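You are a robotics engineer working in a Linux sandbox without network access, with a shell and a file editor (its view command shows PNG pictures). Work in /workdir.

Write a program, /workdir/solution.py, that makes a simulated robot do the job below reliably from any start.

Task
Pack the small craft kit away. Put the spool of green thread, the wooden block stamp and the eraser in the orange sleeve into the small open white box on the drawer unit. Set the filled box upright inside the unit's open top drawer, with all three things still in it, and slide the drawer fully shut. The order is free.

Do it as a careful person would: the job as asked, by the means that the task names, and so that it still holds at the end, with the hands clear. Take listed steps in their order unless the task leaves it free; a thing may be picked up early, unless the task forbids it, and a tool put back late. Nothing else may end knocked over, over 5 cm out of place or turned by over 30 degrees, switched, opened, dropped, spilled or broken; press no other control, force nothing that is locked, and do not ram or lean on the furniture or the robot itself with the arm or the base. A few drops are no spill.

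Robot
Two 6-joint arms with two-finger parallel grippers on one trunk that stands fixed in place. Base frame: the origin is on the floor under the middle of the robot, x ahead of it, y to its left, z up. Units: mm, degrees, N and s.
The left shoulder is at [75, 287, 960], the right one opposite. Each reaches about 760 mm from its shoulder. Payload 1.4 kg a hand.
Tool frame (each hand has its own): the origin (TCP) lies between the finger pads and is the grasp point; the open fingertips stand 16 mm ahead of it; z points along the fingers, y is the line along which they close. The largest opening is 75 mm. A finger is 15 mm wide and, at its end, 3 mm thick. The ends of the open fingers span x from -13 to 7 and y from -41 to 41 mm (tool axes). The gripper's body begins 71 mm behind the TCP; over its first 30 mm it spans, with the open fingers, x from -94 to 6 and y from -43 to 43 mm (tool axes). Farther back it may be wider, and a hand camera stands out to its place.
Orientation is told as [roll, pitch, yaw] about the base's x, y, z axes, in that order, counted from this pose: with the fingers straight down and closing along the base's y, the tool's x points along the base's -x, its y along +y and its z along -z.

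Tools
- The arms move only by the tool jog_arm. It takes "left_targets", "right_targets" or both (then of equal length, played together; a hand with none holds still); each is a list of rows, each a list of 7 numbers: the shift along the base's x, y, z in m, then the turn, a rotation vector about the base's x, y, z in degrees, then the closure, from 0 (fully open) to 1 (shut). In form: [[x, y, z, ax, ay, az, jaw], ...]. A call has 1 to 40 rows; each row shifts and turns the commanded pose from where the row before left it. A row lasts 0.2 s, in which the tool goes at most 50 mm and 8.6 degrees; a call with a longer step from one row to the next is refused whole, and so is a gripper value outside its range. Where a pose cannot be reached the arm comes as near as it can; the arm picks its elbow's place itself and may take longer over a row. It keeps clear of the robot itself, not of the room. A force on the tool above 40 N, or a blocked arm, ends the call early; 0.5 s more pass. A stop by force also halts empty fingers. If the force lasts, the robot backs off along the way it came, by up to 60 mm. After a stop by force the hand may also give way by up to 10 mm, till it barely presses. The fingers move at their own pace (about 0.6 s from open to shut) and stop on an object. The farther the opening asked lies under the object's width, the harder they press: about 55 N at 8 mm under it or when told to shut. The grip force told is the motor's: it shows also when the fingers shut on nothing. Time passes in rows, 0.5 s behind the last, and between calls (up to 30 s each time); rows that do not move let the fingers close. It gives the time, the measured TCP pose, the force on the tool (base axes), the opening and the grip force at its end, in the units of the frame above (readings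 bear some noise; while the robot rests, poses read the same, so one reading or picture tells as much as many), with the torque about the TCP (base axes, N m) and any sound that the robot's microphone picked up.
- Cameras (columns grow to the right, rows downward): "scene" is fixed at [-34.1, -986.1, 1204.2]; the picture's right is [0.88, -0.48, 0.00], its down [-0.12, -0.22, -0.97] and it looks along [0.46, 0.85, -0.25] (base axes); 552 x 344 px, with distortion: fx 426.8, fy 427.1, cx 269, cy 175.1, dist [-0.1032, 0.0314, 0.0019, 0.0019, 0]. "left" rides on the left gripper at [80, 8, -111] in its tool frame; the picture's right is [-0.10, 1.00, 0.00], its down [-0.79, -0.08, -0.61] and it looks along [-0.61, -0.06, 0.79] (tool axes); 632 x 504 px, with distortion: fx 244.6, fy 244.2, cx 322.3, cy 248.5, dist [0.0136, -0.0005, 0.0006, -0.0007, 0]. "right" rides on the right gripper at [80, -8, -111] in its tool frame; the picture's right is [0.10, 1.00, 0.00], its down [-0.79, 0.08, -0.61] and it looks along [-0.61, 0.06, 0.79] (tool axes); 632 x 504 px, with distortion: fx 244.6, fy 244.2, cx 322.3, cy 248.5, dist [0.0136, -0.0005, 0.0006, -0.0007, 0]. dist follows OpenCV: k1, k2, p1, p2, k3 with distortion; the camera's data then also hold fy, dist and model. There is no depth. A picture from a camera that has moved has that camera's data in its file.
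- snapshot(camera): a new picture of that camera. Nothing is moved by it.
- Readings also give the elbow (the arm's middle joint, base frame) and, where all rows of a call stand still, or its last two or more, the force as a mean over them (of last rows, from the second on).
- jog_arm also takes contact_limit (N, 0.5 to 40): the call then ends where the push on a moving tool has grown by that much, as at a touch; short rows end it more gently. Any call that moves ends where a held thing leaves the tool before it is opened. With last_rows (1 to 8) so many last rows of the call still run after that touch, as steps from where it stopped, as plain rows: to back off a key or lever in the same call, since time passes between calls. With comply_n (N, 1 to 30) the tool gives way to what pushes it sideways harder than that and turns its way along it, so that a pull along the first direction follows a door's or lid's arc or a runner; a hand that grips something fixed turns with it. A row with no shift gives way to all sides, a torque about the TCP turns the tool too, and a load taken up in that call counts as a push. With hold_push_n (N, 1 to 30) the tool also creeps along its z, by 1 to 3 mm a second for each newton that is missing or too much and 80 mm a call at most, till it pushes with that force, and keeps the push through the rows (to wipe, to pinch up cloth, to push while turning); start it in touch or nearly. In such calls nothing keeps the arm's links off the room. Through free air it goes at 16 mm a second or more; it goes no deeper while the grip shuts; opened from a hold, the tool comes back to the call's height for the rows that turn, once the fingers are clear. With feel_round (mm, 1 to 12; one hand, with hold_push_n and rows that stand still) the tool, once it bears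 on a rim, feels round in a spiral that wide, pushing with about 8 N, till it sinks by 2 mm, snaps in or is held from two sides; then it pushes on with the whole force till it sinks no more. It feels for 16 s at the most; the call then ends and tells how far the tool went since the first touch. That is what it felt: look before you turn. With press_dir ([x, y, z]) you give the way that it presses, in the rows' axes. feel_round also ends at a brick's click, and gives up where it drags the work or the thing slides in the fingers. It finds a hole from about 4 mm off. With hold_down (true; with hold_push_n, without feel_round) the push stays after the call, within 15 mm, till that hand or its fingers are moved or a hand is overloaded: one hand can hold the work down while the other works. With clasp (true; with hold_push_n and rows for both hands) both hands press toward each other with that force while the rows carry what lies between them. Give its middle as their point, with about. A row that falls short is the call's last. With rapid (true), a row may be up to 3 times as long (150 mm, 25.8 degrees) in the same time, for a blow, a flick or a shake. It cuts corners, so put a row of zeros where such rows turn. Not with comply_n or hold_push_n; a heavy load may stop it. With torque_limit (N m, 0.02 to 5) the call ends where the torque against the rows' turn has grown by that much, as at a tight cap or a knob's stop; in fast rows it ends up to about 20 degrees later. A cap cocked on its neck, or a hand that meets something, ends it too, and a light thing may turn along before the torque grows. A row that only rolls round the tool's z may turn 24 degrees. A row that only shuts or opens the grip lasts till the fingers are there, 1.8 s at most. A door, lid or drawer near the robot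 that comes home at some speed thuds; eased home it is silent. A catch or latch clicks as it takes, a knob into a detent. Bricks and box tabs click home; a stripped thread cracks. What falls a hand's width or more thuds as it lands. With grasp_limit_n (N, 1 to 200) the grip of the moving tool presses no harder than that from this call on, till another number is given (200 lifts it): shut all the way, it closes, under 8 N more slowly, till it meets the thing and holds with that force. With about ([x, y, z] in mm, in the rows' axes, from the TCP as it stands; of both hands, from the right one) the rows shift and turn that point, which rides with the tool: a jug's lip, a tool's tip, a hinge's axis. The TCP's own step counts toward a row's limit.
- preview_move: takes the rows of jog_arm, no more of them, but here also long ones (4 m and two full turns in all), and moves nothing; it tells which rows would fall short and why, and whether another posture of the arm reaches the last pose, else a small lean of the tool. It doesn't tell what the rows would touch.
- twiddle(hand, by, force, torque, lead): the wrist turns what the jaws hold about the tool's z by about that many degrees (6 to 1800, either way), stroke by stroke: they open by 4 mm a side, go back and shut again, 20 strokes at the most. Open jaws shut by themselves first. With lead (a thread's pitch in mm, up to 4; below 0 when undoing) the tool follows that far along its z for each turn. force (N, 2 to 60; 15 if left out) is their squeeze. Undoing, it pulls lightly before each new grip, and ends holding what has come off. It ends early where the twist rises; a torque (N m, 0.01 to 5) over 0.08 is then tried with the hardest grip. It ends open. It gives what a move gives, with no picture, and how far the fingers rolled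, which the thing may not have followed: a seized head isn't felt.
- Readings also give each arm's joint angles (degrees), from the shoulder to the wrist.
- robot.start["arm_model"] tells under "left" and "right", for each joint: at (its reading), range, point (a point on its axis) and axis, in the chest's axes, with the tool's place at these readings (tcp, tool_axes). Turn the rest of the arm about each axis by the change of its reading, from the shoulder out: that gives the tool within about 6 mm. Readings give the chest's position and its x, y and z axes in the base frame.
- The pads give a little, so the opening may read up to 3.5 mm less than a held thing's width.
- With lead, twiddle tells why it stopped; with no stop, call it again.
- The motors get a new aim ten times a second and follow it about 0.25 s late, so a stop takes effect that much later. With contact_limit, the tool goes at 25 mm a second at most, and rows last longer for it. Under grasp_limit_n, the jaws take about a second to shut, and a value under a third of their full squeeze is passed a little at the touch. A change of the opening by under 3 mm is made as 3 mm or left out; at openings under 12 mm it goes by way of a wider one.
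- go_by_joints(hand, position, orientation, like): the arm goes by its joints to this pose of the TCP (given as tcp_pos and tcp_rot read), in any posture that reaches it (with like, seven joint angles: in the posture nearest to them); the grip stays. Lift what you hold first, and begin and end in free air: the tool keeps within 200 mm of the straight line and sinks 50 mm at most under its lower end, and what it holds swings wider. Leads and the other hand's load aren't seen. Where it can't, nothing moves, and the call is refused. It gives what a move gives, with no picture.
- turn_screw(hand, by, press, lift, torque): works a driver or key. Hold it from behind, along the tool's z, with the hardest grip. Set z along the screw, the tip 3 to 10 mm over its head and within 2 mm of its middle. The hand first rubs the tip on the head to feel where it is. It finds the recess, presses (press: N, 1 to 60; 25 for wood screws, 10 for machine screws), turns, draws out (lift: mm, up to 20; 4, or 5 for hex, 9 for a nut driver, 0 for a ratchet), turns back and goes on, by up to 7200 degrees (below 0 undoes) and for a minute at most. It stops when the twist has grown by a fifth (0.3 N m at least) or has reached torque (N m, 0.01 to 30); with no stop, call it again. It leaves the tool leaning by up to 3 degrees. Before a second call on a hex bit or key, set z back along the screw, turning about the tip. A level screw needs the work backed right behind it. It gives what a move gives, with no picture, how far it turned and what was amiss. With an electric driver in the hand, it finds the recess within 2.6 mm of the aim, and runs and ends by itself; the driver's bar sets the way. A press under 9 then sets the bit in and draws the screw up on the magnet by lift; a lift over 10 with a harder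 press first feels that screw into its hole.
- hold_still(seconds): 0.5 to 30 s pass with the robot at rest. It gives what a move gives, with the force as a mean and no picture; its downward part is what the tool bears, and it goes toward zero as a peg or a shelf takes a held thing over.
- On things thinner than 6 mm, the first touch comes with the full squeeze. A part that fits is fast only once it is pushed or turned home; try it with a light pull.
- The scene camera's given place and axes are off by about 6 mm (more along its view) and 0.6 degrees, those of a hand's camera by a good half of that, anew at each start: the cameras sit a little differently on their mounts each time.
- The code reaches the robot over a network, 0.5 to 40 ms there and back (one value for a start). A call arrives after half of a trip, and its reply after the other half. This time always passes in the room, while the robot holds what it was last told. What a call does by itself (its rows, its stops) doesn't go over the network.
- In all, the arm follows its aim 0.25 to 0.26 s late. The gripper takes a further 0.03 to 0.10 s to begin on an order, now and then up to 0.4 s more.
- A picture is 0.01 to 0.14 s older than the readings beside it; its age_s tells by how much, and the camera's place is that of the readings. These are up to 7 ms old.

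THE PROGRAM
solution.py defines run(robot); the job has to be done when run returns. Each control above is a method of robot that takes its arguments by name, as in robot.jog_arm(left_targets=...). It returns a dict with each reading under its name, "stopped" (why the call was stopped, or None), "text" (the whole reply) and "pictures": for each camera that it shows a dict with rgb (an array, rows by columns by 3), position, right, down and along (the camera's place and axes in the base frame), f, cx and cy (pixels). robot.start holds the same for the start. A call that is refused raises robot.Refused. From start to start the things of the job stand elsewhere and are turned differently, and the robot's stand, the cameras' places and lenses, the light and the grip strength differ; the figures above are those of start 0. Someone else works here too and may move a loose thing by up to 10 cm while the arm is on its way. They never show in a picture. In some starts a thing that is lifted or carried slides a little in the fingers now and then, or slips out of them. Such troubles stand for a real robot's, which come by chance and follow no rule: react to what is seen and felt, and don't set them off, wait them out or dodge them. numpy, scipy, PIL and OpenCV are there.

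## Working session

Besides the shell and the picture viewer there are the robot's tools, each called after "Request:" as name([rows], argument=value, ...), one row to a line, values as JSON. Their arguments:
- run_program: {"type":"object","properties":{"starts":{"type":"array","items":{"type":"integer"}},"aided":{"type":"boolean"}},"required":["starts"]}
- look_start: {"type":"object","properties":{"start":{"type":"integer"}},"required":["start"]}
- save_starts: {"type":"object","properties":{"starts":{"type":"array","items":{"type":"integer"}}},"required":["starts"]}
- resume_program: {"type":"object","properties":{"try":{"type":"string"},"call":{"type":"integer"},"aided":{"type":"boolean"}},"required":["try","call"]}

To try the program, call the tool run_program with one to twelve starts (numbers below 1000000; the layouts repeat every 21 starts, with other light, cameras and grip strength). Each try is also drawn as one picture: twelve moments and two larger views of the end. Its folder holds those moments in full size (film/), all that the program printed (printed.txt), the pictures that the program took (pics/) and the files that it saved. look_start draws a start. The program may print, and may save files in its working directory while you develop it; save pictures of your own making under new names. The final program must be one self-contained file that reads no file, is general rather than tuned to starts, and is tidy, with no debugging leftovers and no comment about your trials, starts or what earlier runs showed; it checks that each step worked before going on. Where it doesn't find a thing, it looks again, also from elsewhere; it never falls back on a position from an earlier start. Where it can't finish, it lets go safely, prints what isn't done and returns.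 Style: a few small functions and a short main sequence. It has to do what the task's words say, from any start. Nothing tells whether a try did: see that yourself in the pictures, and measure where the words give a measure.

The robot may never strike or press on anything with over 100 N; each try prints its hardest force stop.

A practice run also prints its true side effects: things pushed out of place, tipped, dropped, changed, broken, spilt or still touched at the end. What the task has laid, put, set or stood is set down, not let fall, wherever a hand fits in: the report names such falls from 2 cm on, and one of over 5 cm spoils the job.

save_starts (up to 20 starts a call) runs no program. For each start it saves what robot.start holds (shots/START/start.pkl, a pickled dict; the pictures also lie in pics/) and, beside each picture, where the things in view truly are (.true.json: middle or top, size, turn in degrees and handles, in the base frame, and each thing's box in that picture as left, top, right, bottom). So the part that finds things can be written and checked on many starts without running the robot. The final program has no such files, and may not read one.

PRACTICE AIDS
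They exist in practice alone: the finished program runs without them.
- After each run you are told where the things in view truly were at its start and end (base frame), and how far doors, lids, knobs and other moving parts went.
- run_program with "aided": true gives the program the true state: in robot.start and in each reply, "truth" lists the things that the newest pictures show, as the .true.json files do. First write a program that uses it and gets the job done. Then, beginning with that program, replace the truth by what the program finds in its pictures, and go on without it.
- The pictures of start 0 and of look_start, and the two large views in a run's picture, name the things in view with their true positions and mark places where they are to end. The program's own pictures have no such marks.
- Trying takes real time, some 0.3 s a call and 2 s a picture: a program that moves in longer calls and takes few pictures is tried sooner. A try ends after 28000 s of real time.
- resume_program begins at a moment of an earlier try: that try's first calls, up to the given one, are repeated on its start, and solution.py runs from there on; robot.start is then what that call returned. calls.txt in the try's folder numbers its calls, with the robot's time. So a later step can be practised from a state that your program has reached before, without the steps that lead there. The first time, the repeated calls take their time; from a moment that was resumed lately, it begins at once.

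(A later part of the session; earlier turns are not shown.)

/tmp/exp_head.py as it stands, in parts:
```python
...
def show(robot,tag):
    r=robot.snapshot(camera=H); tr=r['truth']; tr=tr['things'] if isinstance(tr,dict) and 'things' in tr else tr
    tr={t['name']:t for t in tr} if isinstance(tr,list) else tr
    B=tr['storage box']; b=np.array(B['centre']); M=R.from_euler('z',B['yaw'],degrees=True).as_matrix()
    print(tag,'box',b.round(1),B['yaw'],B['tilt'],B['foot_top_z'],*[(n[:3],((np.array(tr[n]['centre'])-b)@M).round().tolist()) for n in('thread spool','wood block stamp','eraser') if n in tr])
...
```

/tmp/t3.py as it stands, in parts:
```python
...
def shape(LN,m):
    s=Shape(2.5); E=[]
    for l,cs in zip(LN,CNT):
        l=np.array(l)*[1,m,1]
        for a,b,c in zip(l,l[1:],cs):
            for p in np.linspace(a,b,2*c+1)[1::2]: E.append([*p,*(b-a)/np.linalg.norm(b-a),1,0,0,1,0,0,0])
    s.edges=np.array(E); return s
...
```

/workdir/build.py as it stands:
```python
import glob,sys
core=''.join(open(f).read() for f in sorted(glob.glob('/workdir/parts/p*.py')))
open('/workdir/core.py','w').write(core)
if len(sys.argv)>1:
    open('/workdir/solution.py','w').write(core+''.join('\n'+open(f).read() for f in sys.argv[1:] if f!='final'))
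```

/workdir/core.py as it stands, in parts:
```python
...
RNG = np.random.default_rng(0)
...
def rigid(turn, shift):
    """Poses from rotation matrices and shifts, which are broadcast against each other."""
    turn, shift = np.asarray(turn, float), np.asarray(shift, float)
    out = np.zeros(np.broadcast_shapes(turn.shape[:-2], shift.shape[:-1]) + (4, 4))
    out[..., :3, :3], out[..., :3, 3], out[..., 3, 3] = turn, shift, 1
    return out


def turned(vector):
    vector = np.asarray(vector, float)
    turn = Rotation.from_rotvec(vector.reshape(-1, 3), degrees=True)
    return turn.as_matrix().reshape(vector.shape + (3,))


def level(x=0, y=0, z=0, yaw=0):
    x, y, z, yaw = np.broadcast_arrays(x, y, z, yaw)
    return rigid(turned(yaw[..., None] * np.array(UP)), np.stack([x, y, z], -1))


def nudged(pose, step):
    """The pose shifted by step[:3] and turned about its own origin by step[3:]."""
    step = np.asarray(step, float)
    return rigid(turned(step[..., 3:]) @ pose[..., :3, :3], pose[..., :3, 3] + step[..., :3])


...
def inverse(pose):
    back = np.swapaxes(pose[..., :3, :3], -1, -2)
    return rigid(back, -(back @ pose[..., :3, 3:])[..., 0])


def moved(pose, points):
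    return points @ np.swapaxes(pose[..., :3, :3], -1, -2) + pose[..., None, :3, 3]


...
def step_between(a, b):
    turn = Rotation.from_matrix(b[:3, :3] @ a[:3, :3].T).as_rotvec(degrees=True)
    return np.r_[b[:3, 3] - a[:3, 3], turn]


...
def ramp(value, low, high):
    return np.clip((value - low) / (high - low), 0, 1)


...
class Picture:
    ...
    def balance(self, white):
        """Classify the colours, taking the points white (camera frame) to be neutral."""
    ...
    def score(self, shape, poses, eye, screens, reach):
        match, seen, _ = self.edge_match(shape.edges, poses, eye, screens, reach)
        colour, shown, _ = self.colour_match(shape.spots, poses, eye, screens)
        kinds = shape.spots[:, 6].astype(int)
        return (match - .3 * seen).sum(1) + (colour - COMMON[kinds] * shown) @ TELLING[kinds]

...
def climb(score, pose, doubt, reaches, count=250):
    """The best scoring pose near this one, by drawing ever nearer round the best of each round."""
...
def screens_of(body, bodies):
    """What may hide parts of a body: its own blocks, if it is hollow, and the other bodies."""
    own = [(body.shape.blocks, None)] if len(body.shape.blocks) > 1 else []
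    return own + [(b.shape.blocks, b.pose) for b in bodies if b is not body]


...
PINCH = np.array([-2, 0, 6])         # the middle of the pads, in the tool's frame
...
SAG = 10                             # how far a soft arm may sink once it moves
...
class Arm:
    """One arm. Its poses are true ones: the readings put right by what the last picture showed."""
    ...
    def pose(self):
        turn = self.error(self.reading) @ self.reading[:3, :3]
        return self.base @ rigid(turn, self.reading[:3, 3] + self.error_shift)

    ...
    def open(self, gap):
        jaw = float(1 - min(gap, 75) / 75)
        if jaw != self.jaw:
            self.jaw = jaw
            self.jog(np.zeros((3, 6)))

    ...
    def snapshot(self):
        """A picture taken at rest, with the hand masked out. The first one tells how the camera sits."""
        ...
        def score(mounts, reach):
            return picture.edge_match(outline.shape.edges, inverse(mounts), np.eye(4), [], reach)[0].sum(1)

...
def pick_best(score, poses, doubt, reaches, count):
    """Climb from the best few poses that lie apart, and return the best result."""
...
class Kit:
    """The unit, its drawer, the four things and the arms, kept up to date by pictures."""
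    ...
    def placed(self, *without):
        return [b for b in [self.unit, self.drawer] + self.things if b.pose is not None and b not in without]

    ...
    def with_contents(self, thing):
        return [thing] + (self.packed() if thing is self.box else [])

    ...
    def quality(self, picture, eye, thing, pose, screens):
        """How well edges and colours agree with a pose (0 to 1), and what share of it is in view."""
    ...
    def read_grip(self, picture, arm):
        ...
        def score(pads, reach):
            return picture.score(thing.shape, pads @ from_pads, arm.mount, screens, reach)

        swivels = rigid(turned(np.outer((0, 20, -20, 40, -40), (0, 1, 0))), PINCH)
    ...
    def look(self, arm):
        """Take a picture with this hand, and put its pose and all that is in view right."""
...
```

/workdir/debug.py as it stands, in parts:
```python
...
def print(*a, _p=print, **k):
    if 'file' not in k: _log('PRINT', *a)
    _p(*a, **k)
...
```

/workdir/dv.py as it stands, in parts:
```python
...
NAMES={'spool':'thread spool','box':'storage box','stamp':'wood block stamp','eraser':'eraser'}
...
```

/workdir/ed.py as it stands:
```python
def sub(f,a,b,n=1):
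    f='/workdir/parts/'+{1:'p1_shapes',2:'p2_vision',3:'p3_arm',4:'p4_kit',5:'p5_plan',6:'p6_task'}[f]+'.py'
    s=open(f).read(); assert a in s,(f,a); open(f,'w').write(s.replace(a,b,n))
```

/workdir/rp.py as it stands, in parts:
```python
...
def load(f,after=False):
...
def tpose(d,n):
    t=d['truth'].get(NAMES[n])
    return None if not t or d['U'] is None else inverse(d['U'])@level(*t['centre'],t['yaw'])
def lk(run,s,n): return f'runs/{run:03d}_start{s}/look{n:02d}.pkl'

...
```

View /workdir/viz/a.png

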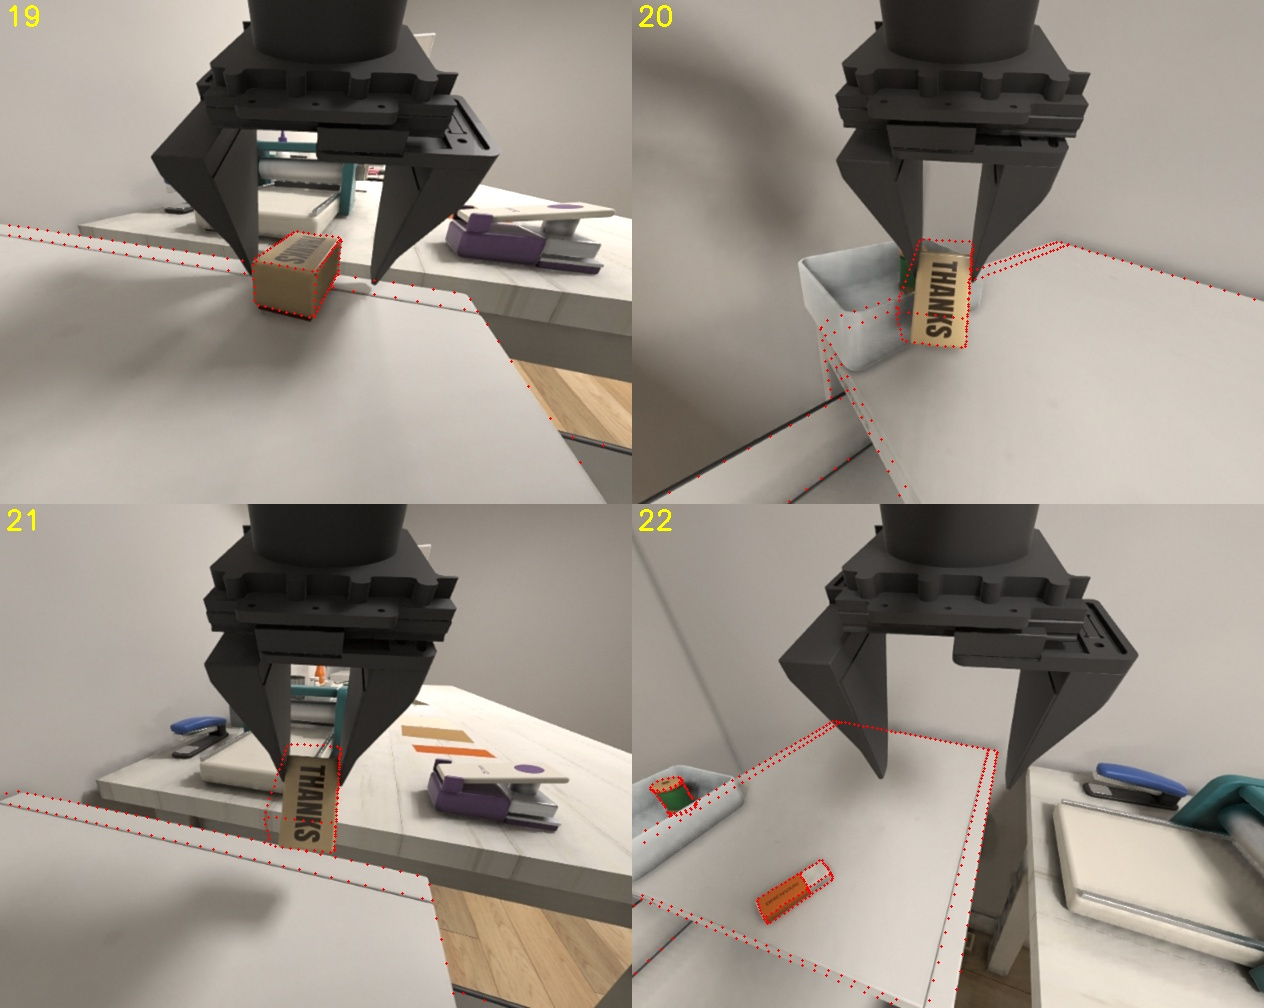

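```bash
cd /workdir && cat > /tmp/sl.py <<'E'
import glob,re,pickle,sys,numpy as np
sys.path.insert(0,'/workdir')
from rp import *
np.set_printoptions(precision=0,suppress=True)
n_c=0; runs=0
for d in sorted(glob.glob('/workdir/runs/0[1-3]*_start*')):
    r=int(d.split('/')[-1][:3])
    if r<19 or r in (26,28,29,30,31): continue
    fs=sorted(glob.glob(d+'/look*.pkl'),key=lambda f:int(re.findall(r'look(\d+)',f)[0])); prev=None; runs+=bool(fs); out=[]
    log=open(d+'/log.txt').read()
    for f in fs:
        D=pickle.load(open(f,'rb'))
        if 'after' not in D or D['U'] is None: continue
        a=D['after']['arms'][D['arm']]; arm=Arm.__new__(Arm); arm.__dict__.update(a); P=arm.pose
        rel={n:(inverse(P)@tpose(D,n))[:3,3] for n in NAMES if tpose(D,n) is not None}
        if a['load'] and prev is not None and a['load'] in rel and a['load'] in prev[0]:
            n=a['load']; dd=P[:3,:3]@(rel[n]-prev[0][n]); first=not prev[1]; n_c+=first
            if np.linalg.norm(dd)>(12 if n=='box' else 9): out.append(f"L{f[-6:-4]} {n[:3]}{'' if first else '(2nd)'} d{dd} t{np.degrees(np.arccos(-P[2,2])):.0f} err{(D['after']['bodies'][n]-tpose(D,n))[:3,3]}")
        prev=(rel,a['load'])
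    if 'left the tool' in log: out.append('SLIPOUT %d'%log.count('left the tool'))
    if out: print(d[-12:],' | '.join(out))
print(runs,n_c)
E
python /tmp/sl.py
```

```text
019_start154 L49 box d[-5. 12. -9.] t51 err[ 2.  9. 15.]
019_start156 L04 box d[-13.   3.  -5.] t52 err[ 4. -0.  3.]
019_start163 L39 box d[ -1.   0. -12.] t43 err[-0.  1.  3.]
019_start164 L18 spo d[-1. -2. 13.] t59 err[ 2. -1.  0.]Traceback (most recent call last):
  File "/tmp/sl.py", line 10, in <module>
    log=open(d+'/log.txt').read()
        ~~~~^^^^^^^^^^^^^^
FileNotFoundError: [Errno 2] No such file or directory: '/workdir/runs/020_start163/log.txt'
```

```bash
cd /workdir && sed -i "s/    log=open(d+'\/log.txt').read()/    if not fs: continue\n    log=open(d+'\/log.txt').read()/; s/r<19/r<12/" /tmp/sl.py && python /tmp/sl.py 2>&1 | tail -50; grep -l 'left the tool' runs/*/log.txt; grep -h 'left the tool' runs/*/log.txt | sed 's/  */ /g' | cut -c1-200
```

```text
014_start106 L09 era d[  2.   2. -15.] t55 err[-0.  2. 12.] | L26 era d[7. 5. 0.] t60 err[-0. -2.  0.]
014_start119 L15 box d[ -2.   2. -14.] t25 err[ 3. -0.  0.]
015_start130 L09 sta d[-5. -8.  0.] t40 err[ 5.  5. -0.] | L20 era d[ 3. -8. -4.] t59 err[-7.  6.  1.]
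015_start143 L20 sta d[ -1. -12.   1.] t30 err[ 7.  6. -5.]
015_start144 L09 era d[-1.  6. -8.] t45 err[-1. -1.  4.]
015_start145 L24 box d[-5. 11.  5.] t38 err[  5. -11.  -3.]
019_start154 L49 box d[-5. 12. -9.] t51 err[ 2.  9. 15.]
019_start156 L04 box d[-13.   3.  -5.] t52 err[ 4. -0.  3.]
019_start163 L39 box d[ -1.   0. -12.] t43 err[-0.  1.  3.]
019_start164 L18 spo d[-1. -2. 13.] t59 err[ 2. -1.  0.]
024_start168 SLIPOUT 2
024_start170 SLIPOUT 1
024_start174 L42 sta d[-4.  3. -9.] t25 err[-1. -6.  5.] | SLIPOUT 2
024_start176 SLIPOUT 4
024_start177 L04 box d[-14.   1.   1.] t54 err[ 1. -0.  1.] | SLIPOUT 2
024_start178 SLIPOUT 2
024_start181 L05 sta d[ -1.  -4. -10.] t39 err[ 3. -2.  1.] | L32 spo d[ -4.  -5. -15.] t56 err[ 4. -0.  1.] | SLIPOUT 2
024_start183 SLIPOUT 2
024_start186 L04 sta d[  0.   1. -13.] t40 err[ 2. -0.  3.] | SLIPOUT 2
025_start189 L46 box d[ -0.   1. -13.] t30 err[ 0. -1.  3.] | SLIPOUT 1
025_start191 SLIPOUT 1
025_start194 SLIPOUT 3
025_start197 L09 spo d[ -1.  -1. -11.] t55 err[ 4. -2. -2.] | L22 box d[ -5.  -1. -20.] t46 err[3. 2. 2.] | SLIPOUT 1
027_start217 L32 era d[ 8. -5.  0.] t54 err[1. 1. 0.] | L48 sta d[-9.  5.  0.] t34 err[6. 2. 1.]
027_start222 L33 spo(2nd) d[-7. -4. -9.] t58 err[ 1. -1.  1.]
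027_start243 L22 spo(2nd) d[-15.  -3.  -5.] t52 err[  6. -10.  -2.] | L33 era d[10.  7. -5.] t23 err[-6. -9.  8.]
027_start259 L34 era d[-2.  9. -4.] t62 err[8. 2. 4.]
s/032_start4 L47 era d[10. -9.  1.] t64 err[-6.  4.  2.] | L75 sta d[ 5. 12. -1.] t40 err[ 4. -9.  3.]
/032_start49 L27 sta d[10.  1. -4.] t64 err[-8.  3. -0.]
s/032_start7 L62 sta d[10.  8.  3.] t59 err[-4.  3. -2.]
033_start322 L40 era d[-11.   6.  -4.] t68 err[ 3. -5.  5.] | L68 era d[ 5. 13. -4.] t67 err[  2. -15.   3.] | L73 era d[ -7. -15.  -1.] t42 err[ 2. 10.  4.]
034_start343 L17 box d[-3. 14.  0.] t57 err[1. 1. 9.]
034_start349 L27 era d[-2. 12. -2.] t49 err[  4. -10.   1.]
034_start353 L10 era d[  2. -14.  -1.] t50 err[-6.  6. -3.] | L20 sta d[ 10.   8. -29.] t30 err[-11. -14.  22.] | L21 sta(2nd) d[-3.  7. 10.] t29 err[-3. 10. 13.]
82 465
runs/024_start168/log.txt
runs/024_start170/log.txt
runs/024_start174/log.txt
runs/024_start176/log.txt
runs/024_start177/log.txt
runs/024_start178/log.txt
runs/024_start181/log.txt
runs/024_start183/log.txt
runs/024_start186/log.txt
runs/025_start189/log.txt
runs/025_start191/log.txt
runs/025_start194/log.txt
runs/025_start197/log.txt
[ 88| 131] PRINT Starting afresh: the right arm stopped: the held thing left the tool
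[ 240| 316] PRINT Starting afresh: the left arm stopped: the held thing left the tool
[ 114| 162] PRINT Starting afresh: the left arm stopped: the held thing left the tool
[ 82| 117] PRINT Starting afresh: the left arm stopped: the held thing left the tool
[ 270| 360] PRINT Starting afresh: the left arm stopped: the held thing left the tool
[ 71| 107] PRINT Starting afresh: the right arm stopped: the held thing left the tool
[ 137| 198] PRINT Starting afresh: the right arm stopped: the held thing left the tool
[ 140| 200] #103 jog r n3 d[ 0. 1.3 58.8] r0 -> [639. -83.4 906.1] F[-1.5 -0.1 -0.9] gap 0.0 stopped in row 3 (right hand): the held thing left the tool; the commanded pose is now the measured one
[ 140| 200] PRINT In putting back: the right arm stopped: stopped in row 3 (right hand): the held thing left the tool; the commanded pose is now the measured one
[ 81| 127] PRINT Starting afresh: the right arm stopped: the held thing left the tool
[ 215| 303] PRINT Starting afresh: the left arm stopped: the held thing left the tool
[ 35| 57] PRINT Starting afresh: the left arm stopped: the held thing left the tool
[ 87| 128] PRINT Starting afresh: the left arm stopped: the held thing left the tool
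[ 38| 61] PRINT Starting afresh: the right arm stopped: the held thing left the tool
[ 86| 127] PRINT Starting afresh: the right arm stopped: the held thing left the tool
[ 47| 78] PRINT Starting afresh: the left arm stopped: the held thing left the tool
[ 136| 199] PRINT Starting afresh: the left arm stopped: the held thing left the tool
[ 36| 60] PRINT Starting afresh: the right arm stopped: the held thing left the tool
[ 99| 143] PRINT Starting afresh: the left arm stopped: the held thing left the tool
[ 136| 170] PRINT Starting afresh: the held thing left the tool
[ 171| 224] PRINT Starting afresh: the held thing left the tool
[ 29| 41] #14 jog l n14 d[ 9.9 203.1 -13.5] r53 -> [630.3 378.6 883.4] F[-0.2 -0.6 -0.1] gap 0.0 stopped in row 5 (left hand): the held thing left the tool; the commanded pose is now the measured one
[ 29| 41] PRINT Starting afresh: the left arm stopped: stopped in row 5 (left hand): the held thing left the tool; the commanded pose is now the measured one
[ 79| 97] PRINT Starting afresh: the held thing left the tool
[ 43| 58] PRINT Starting afresh: the held thing left the tool
```

```bash
cd /workdir && cp core.py /tmp/core_old.py && python - <<'E'
from ed import sub
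sub(4,"""        swivels = rigid(turned(np.outer((0, 20, -20, 40, -40), (0, 1, 0))), PINCH)
        held = climb(score, swivels[0], (1.3, 1.3, 1.3, 1.5, 1, 1.5), (4, 3, 2, 2, 1.5, 1.2), 200)
        slid = [climb(score, start, (4, 2, 4, 2.5, 7, 2.5), (6, 5, 4, 3, 2, 2, 1.5, 1.5, 1.2), 200)
                for start in swivels]
        scores = score(np.array([held] + slid), 1.5)
        grip = (slid[scores[1:].argmax()] if scores.max() > 1.3 * scores[0] + 8 else held) @ from_pads
""","""        held = climb(score, level(*PINCH), (1.3, 1.3, 1.3, 1.5, 1, 1.5), (4, 3, 2, 2, 1.5, 1.2), 200)
        slides = nudged(level(*PINCH), RNG.normal(0, (11, 0, 11, 0, 40, 0), (4000, 6)))
        pinched = (abs(moved(inverse(slides @ from_pads), PINCH[None])[:, 0]) < thing.size / 2 + 8).all(1)
        slid = pick_best(score, slides[pinched], (3, 2, 3, 2.5, 5, 2.5), (5, 4, 3, 2, 2, 1.5, 1.5, 1.2), 5)
        scores = score(np.array([held, slid]), 1.5)
        grip = (slid if scores[1] > 1.3 * scores[0] + 8 else held) @ from_pads
""")
sub(4,"[flat, on_side, (180, 0, 0)])","[flat, on_side, (180, 0, 0), (0, 90, 0)])")
sub(3,"SAFE_HEIGHT + SAG * (self.load is not None)","SAFE_HEIGHT + SLIDE * (self.load is not None)")
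sub(3,"""SAG = 10                             # how far a soft arm may sink once it moves
""","""SAG, SLIDE = 10, 30                  # how far a soft arm may sink once it moves, and a load in the fingers
""")
E
python build.py debug.py; python rp.py 34 353 20 21 10 15
```

```text
034_start353/look20 2.5s [ 1.7 -7.1 -1.8 -0.2 -0.6  0.7] box-None sta+e(-2,-6,10 y-2 L15) era-e(2,-0,0 y-1) spo-None dr-241
034_start353/look21 1.1s [-1.6  2.6 -1.4  1.2 -0.2 -0.5] box-None sta+e(-3,10,13 y-0 L17) era-e(2,-0,0 y-1) spo-None dr-241
034_start353/look10 1.5s [ 1.6 -3.7 11.8 -1.1  1.1  0.6] box+e(0,2,1 y0) sta+e(1,0,0 y0) era+e(-6,9,1 y0) spo+e(3,-0,0 y0) dr-241
034_start353/look15 2.5s [ 1.9 -2.2 -0.9 -0.  -0.4  0.3] box+e(0,1,1 y0) sta-e(-0,1,0 y1) era-e(2,-0,0 y-1) spo+e(1,2,1 y0) dr-241
```

View /workdir/viz/a.png

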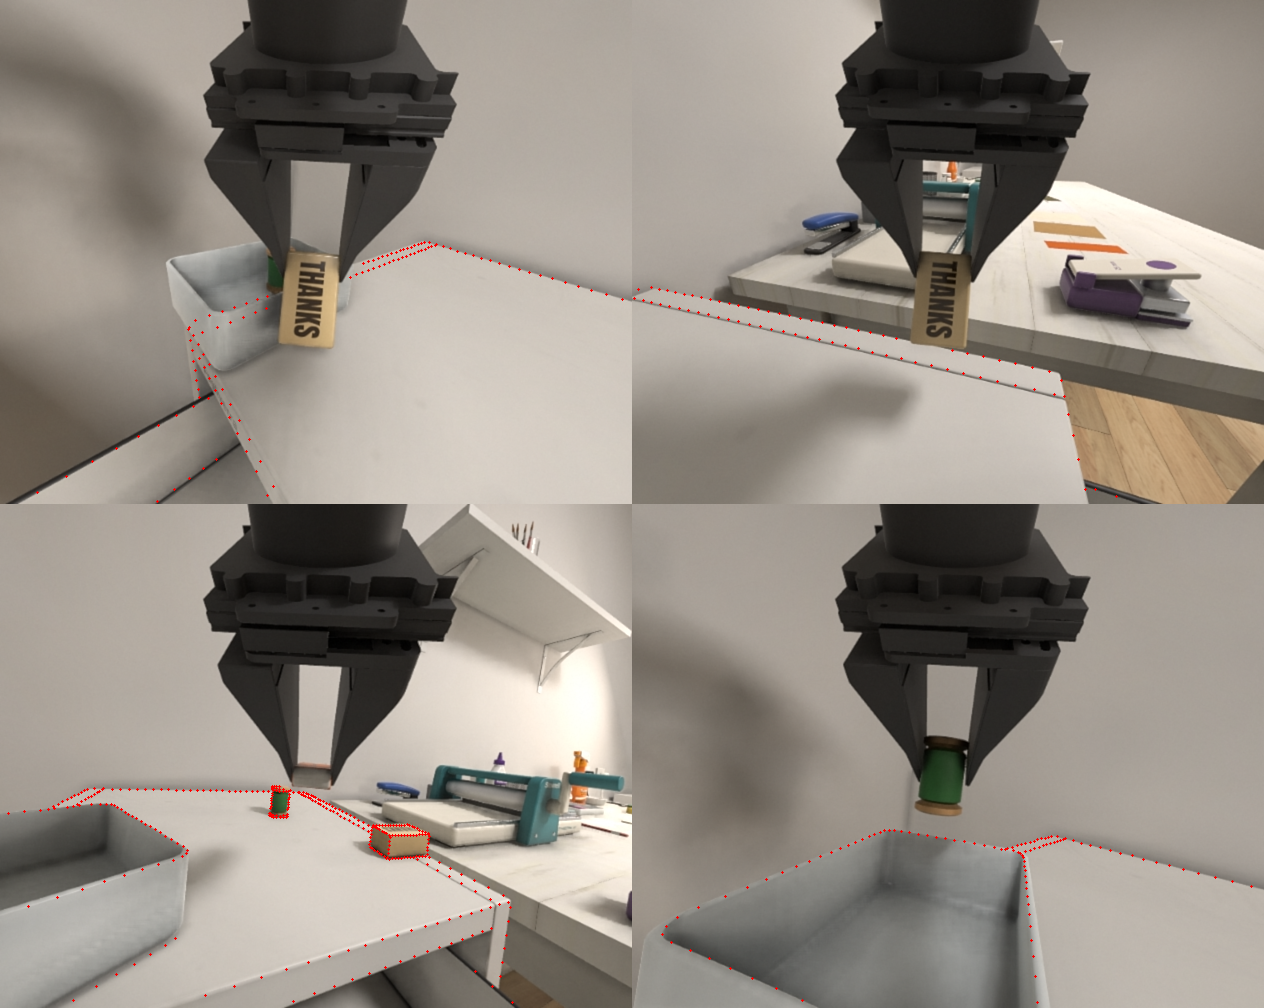

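```bash
cd /workdir && cat > /tmp/gs.py <<'E'
import sys; sys.path.insert(0,'/workdir')
from rp import *
np.set_printoptions(precision=1,suppress=True)
k,arm,d=load(lk(int(sys.argv[1]),sys.argv[2],int(sys.argv[3])))
pic=arm.snapshot(); pic.balance(np.zeros((0,3))); thing=arm.load
screens=screens_of(thing,[]); fp=level(*-PINCH)@arm.grip
score=lambda pads,reach: pic.score(thing.shape,pads@fp,arm.mount,screens,reach)
_,a2,_=load(lk(int(sys.argv[1]),sys.argv[2],int(sys.argv[3])),True)
T=inverse(a2.pose)@tpose(d,thing.name); print('true centre',T[:3,3],'nominal',arm.grip[:3,3])
ims=[]
for th in range(-90,91,15):
    sl=nudged(level(*PINCH),RNG.normal(0,(14,0,14,0,0,0),(1500,6))+(0,0,0,0,th,0))
    p=pick_best(score,sl,(3,2,3,2.5,2,2.5),(5,4,3,2,2,1.5,1.5,1.2),2); g=p@fp
    print(th,'score %.1f'%score(p[None],1.5)[0],'centre',g[:3,3],'pinch in thing',moved(inverse(g),PINCH[None])[0],np.array(k.quality(pic,arm.mount,thing,g,screens))*10,'lean %.0f'%np.degrees(np.arccos((a2.pose@g)[2,2])))
    thing.pose=g; im=show(pic,arm.mount,[thing])[::-1,::-1]; im=cv2.resize(im[200:380,230:390],None,fx=1.5,fy=1.5); cv2.putText(im,str(th),(3,20),0,.7,(0,255,255),2); ims.append(im)
ims+=[ims[0]*0]*2
cv2.imwrite('viz/a.png',np.vstack([np.hstack(ims[i:i+5]) for i in (0,5,10)]))
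E
python /tmp/gs.py 34 353 20
```

```text
true centre [13.9  2.5 32.9] nominal [ 8.4  0.3 -0.9]
-90 score 36.2 centre [ 0.9 -2.8 59.9] pinch in thing [-47.9   0.5  24.9] [6.6 9.5 8.8] lean 90
-75 score 32.0 centre [10.5 -0.6 25.5] pinch in thing [-22.4   0.2   6. ] [7.9 9.1 7.3] lean 72
-60 score 31.3 centre [11.7 -0.4 26.6] pinch in thing [-22.1   0.9  11.1] [8.6 9.1 7.4] lean 60
-45 score 28.8 centre [13.   0.1 29.3] pinch in thing [-20.8   0.7  18.3] [8.2 9.1 8.1] lean 46
-30 score 34.3 centre [10.1 -0.8 31.4] pinch in thing [-11.8   0.5  25.6] [6.8 9.6 7.3] lean 30
-15 score 34.7 centre [ 8.8 -1.3 38.5] pinch in thing [-0.8  0.2 34.2] [6.2 9.6 8.5] lean 13
0 score 35.7 centre [11.5  0.4 35.5] pinch in thing [ 2.9  0.4 32.3] [7.6 9.6 8.4] lean 1
15 score 34.7 centre [12.7 -1.1 44.1] pinch in thing [16.1  1.7 37.5] [6.5 9.6 9.8] lean 15
30 score 24.5 centre [21.9 -0.9 34.8] pinch in thing [12.7  0.3 35.3] [ 6.2  9.3 10. ] lean 29
45 score 18.9 centre [29.1 -0.2 27.1] pinch in thing [12.4  0.7 35.5] [ 5.7  7.1 10. ] lean 45
60 score 25.7 centre [24.  -0.1 21.8] pinch in thing [15.7  0.2 26.1] [6.3 8.5 8.5] lean 60
75 score 27.9 centre [20.2  0.  17.9] pinch in thing [17.4 -0.6 18.3] [6.5 9.1 7.5] lean 75
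90 score 29.4 centre [11.6  1.1 29.6] pinch in thing [27.2  1.9 -0.9] [7.  9.1 7.4] lean 92
```

View /workdir/viz/a.png

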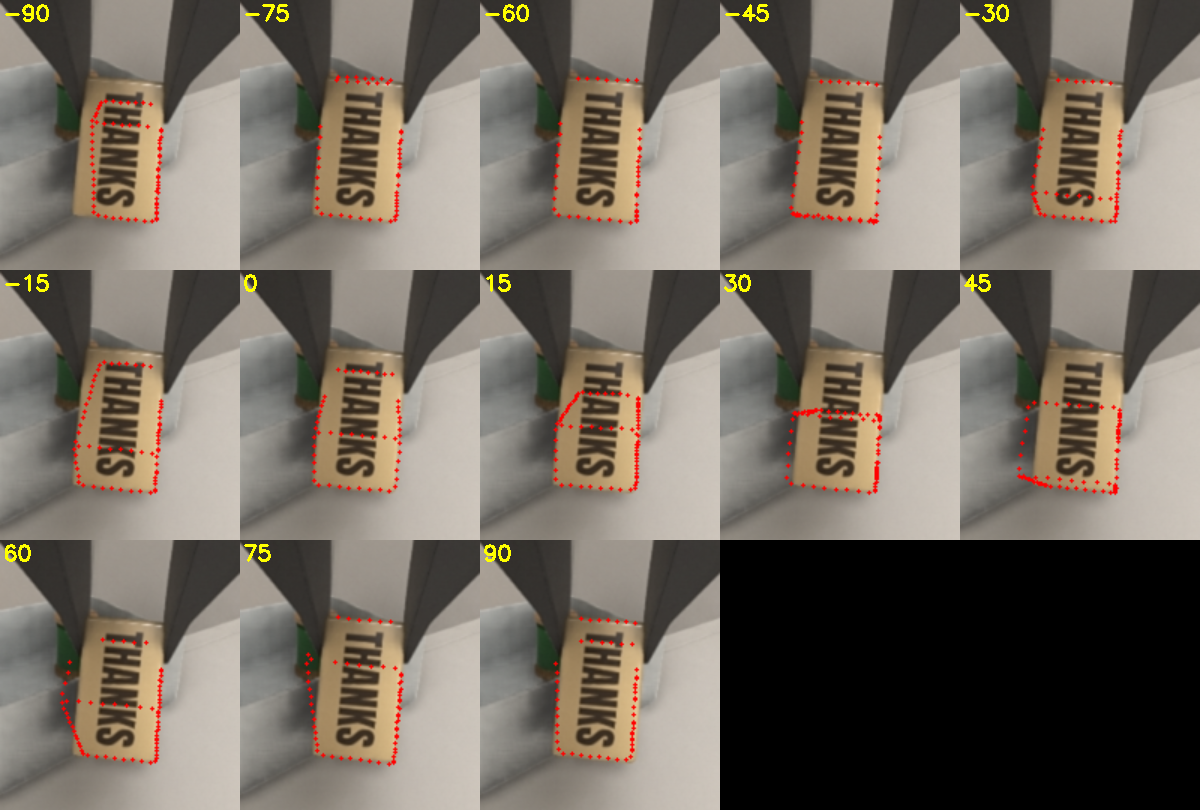

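```bash
cd /workdir && python - <<'E'
from ed import sub
sub(4,"""            return picture.score(thing.shape, pads @ from_pads, arm.mount, screens, reach)
""","""            outside = (abs(moved(inverse(pads @ from_pads), PINCH[None])[:, 0]) - thing.size / 2).max(1)
            return picture.score(thing.shape, pads @ from_pads, arm.mount, screens, reach) - 30 * ramp(outside, 4, 14)
""")
sub(4,"""        slides = nudged(level(*PINCH), RNG.normal(0, (11, 0, 11, 0, 40, 0), (4000, 6)))
        pinched = (abs(moved(inverse(slides @ from_pads), PINCH[None])[:, 0]) < thing.size / 2 + 8).all(1)
        slid = pick_best(score, slides[pinched], (3, 2, 3, 2.5, 5, 2.5), (5, 4, 3, 2, 2, 1.5, 1.5, 1.2), 5)
""","""        slides = nudged(level(*PINCH), RNG.normal(0, (11, 0, 11, 0, 35, 0), (3000, 6)))
        slid = pick_best(score, slides, (3, 2, 3, 2.5, 5, 2.5), (5, 4, 3, 2, 2, 1.5, 1.5, 1.2), 5)
""")
E
python build.py debug.py; python rp.py 34 353 20 21 20 21
cat > /tmp/gc.py <<'E'
import os; os.environ['OMP_NUM_THREADS']=os.environ['OPENBLAS_NUM_THREADS']='1'
import sys,glob,re; sys.path.insert(0,'/workdir'); sys.path.insert(0,'/tmp')
from rp import *
import core_old
from multiprocessing import Pool
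np.set_printoptions(precision=0,suppress=True)
def one(f):
    D=pickle.load(open(f,'rb'))
    if 'after' not in D or not D['state']['arms'][D['arm']]['load']: return
    _,a2,_=load(f,True); out=[]
    for fn in core_old.Kit.read_grip,Kit.read_grip:
        k,arm,d=load(f); th=arm.load
        if tpose(d,th.name) is None: return
        pic=arm.snapshot(); pic.balance(np.zeros((0,3))); g0=arm.grip; t=time.time(); fn(k,pic,arm); t=time.time()-t
        P=a2.pose@arm.grip
        out.append((np.linalg.norm((P-tpose(d,th.name))[:3,3]),np.linalg.norm((arm.grip-g0)[:3,3]),np.degrees(np.arccos(np.clip(P[2,2],-1,1))),t))
    return f[5:-4],th.name,out
if __name__=='__main__':
    fs=[f for r in sys.argv[1:] for f in sorted(glob.glob(f'runs/{int(r):03d}_start*/look*.pkl'))]
    with Pool(2) as p: res=[r for r in p.map(one,fs,4) if r]
    a=np.array([r[2] for r in res]); print(len(res),'mean',a.mean(0).round(2).tolist(),'>10:',(a[:,:,0]>10).sum(0))
    for f,n,(o,w) in res:
        if abs(o[0]-w[0])>4 or abs(o[2]-w[2])>12: print(f,n,'old',np.array(o[:3]),'new',np.array(w[:3]))
E
time python /tmp/gc.py 34 33 27
```

```text
034_start353/look20 2.3s [ 0.9 -6.5 -2.4 -0.2 -0.7  0.7] box-None sta+e(-1,-4,5 y1 L47) era-e(2,-0,0 y-1) spo-None dr-241
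034_start353/look21 1.0s [-1.6  2.5 -1.4  1.2 -0.2 -0.5] box-None sta+e(-1,-5,-3 y61 L91) era-e(2,-0,0 y-1) spo-None dr-241
034_start353/look20 2.0s [ 1.8 -7.1 -1.9 -0.2 -0.6  0.7] box-None sta+e(-2,-6,7 y-16 L99) era-e(2,-0,0 y-1) spo-None dr-241
034_start353/look21 1.0s [-1.6  2.6 -1.4  1.2 -0.2 -0.5] box-None sta+e(-3,10,13 y-0 L17) era-e(2,-0,0 y-1) spo-None dr-241
352 mean [[4.6, 1.31, 2.57, 0.61], [5.21, 2.15, 3.31, 0.77]] >10: [22 36]
034_start338/look10 spool old [4. 0. 1.] new [24. 20. 18.]
034_start344/look10 spool old [ 5.  2. 22.] new [13. 10. 23.]
034_start346/look11 spool old [ 6.  3. 22.] new [26. 23. 26.]
034_start349/look27 eraser old [11.  0.  4.] new [ 2. 12.  3.]
034_start351/look15 eraser old [2. 6. 2.] new [8. 9. 2.]
034_start353/look16 spool old [5. 0. 1.] new [13. 11. 23.]
034_start353/look20 stamp old [30. 14.  4.] new [ 6. 29. 47.]
034_start356/look05 box old [4. 2. 1.] new [12. 11. 10.]
034_start356/look06 box old [13. 10.  9.] new [5. 1. 0.]
033_start315/look23 eraser old [3. 7. 2.] new [7. 0. 2.]
033_start319/look06 box old [3. 2. 1.] new [16. 17. 17.]
033_start322/look91 eraser old [4. 0. 1.] new [29. 28. 85.]
033_start327/look12 box old [4. 0. 1.] new [18. 16. 14.]
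033_start327/look31 box old [12.  7.  7.] new [15. 22. 19.]
033_start333/look12 spool old [1. 0. 2.] new [22. 21. 13.]
027_start217/look17 eraser old [5. 0. 1.] new [15. 14. 10.]
027_start217/look18 eraser old [4. 5. 9.] new [10.  8.  9.]
027_start217/look65 eraser old [3. 7. 9.] new [12. 16. 13.]
027_start217/look69 box old [7. 1. 3.] new [15. 13. 16.]
027_start217/look74 box old [4. 4. 2.] new [16. 15. 13.]
027_start222/look12 box old [5. 1. 1.] new [11. 11. 10.]
027_start243/look11 box old [5. 2. 1.] new [16. 15. 13.]
027_start243/look21 spool old [16.  7. 30.] new [25. 21. 19.]
027_start259/look35 eraser old [4. 0. 3.] new [26. 23. 10.]
real	8m1.093s
user	15m30.036s
sys	0m18.034s
```

```bash
cd /workdir && cat > /tmp/gc2.py <<'E'
import os; os.environ['OMP_NUM_THREADS']=os.environ['OPENBLAS_NUM_THREADS']='1'
import sys,glob,re; sys.path.insert(0,'/workdir')
from rp import *
from multiprocessing import Pool
def one(f):
    D=pickle.load(open(f,'rb'))
    if 'after' not in D or not D['state']['arms'][D['arm']]['load']: return
    _,a2,_=load(f,True); self,arm,d=load(f); thing=arm.load
    if tpose(d,thing.name) is None: return
    picture=arm.snapshot(); picture.balance(np.zeros((0,3)))
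    screens = screens_of(thing, []) + [(body.shape.blocks, inverse(arm.pose) @ body.pose) for body in self.placed(*self.with_contents(thing))]
    from_pads = level(*-PINCH) @ arm.grip
    def score(pads, reach):
        outside = (abs(moved(inverse(pads @ from_pads), PINCH[None])[:, 0]) - thing.size / 2).max(1)
        return picture.score(thing.shape, pads @ from_pads, arm.mount, screens, reach) - 30 * ramp(outside, 4, 14)
    held = climb(score, level(*PINCH), (1.3, 1.3, 1.3, 1.5, 1, 1.5), (4, 3, 2, 2, 1.5, 1.2), 200)
    swivels = rigid(turned(np.outer((0, 20, -20, 40, -40), (0, 1, 0))), PINCH)
    slid = np.array([climb(score, start, (4, 2, 4, 2.5, 7, 2.5), (6, 5, 4, 3, 2, 2, 1.5, 1.5, 1.2), 200) for start in swivels]); slid=slid[score(slid,1.5).argmax()]
    slides = nudged(level(*PINCH), RNG.normal(0, (11, 0, 11, 0, 35, 0), (3000, 6)))
    wide = pick_best(score, slides, (3, 2, 3, 2.5, 5, 2.5), (5, 4, 3, 2, 2, 1.5, 1.5, 1.2), 5)
    out=[]
    for p in held,slid,wide:
        g=p@from_pads; st=step_between(level(*PINCH),p)
        out.append([np.linalg.norm((a2.pose@g-tpose(d,thing.name))[:3,3]),score(p[None],1.5)[0],*self.quality(picture,arm.mount,thing,g,screens),np.linalg.norm(st[:3]),st[4],(a2.pose[:3,:3]@(g-arm.grip)[:3,3])[2]])
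    return f[5:-4],thing.name,np.array(out)
if __name__=='__main__':
    fs=[f for r in sys.argv[1:] for f in sorted(glob.glob(f'runs/{int(r):03d}_start*/look*.pkl'))]
    with Pool(2) as p: res=[r for r in p.map(one,fs,4) if r]
    pickle.dump(res,open('/tmp/gc2.pkl','wb'))
E
time timeout 3000 python /tmp/gc2.py 34 33 27 25 24 &> /tmp/gc2.log; tail -3 /tmp/gc2.log
```

```text
real	9m8.051s
user	17m30.760s
sys	0m22.670s
```

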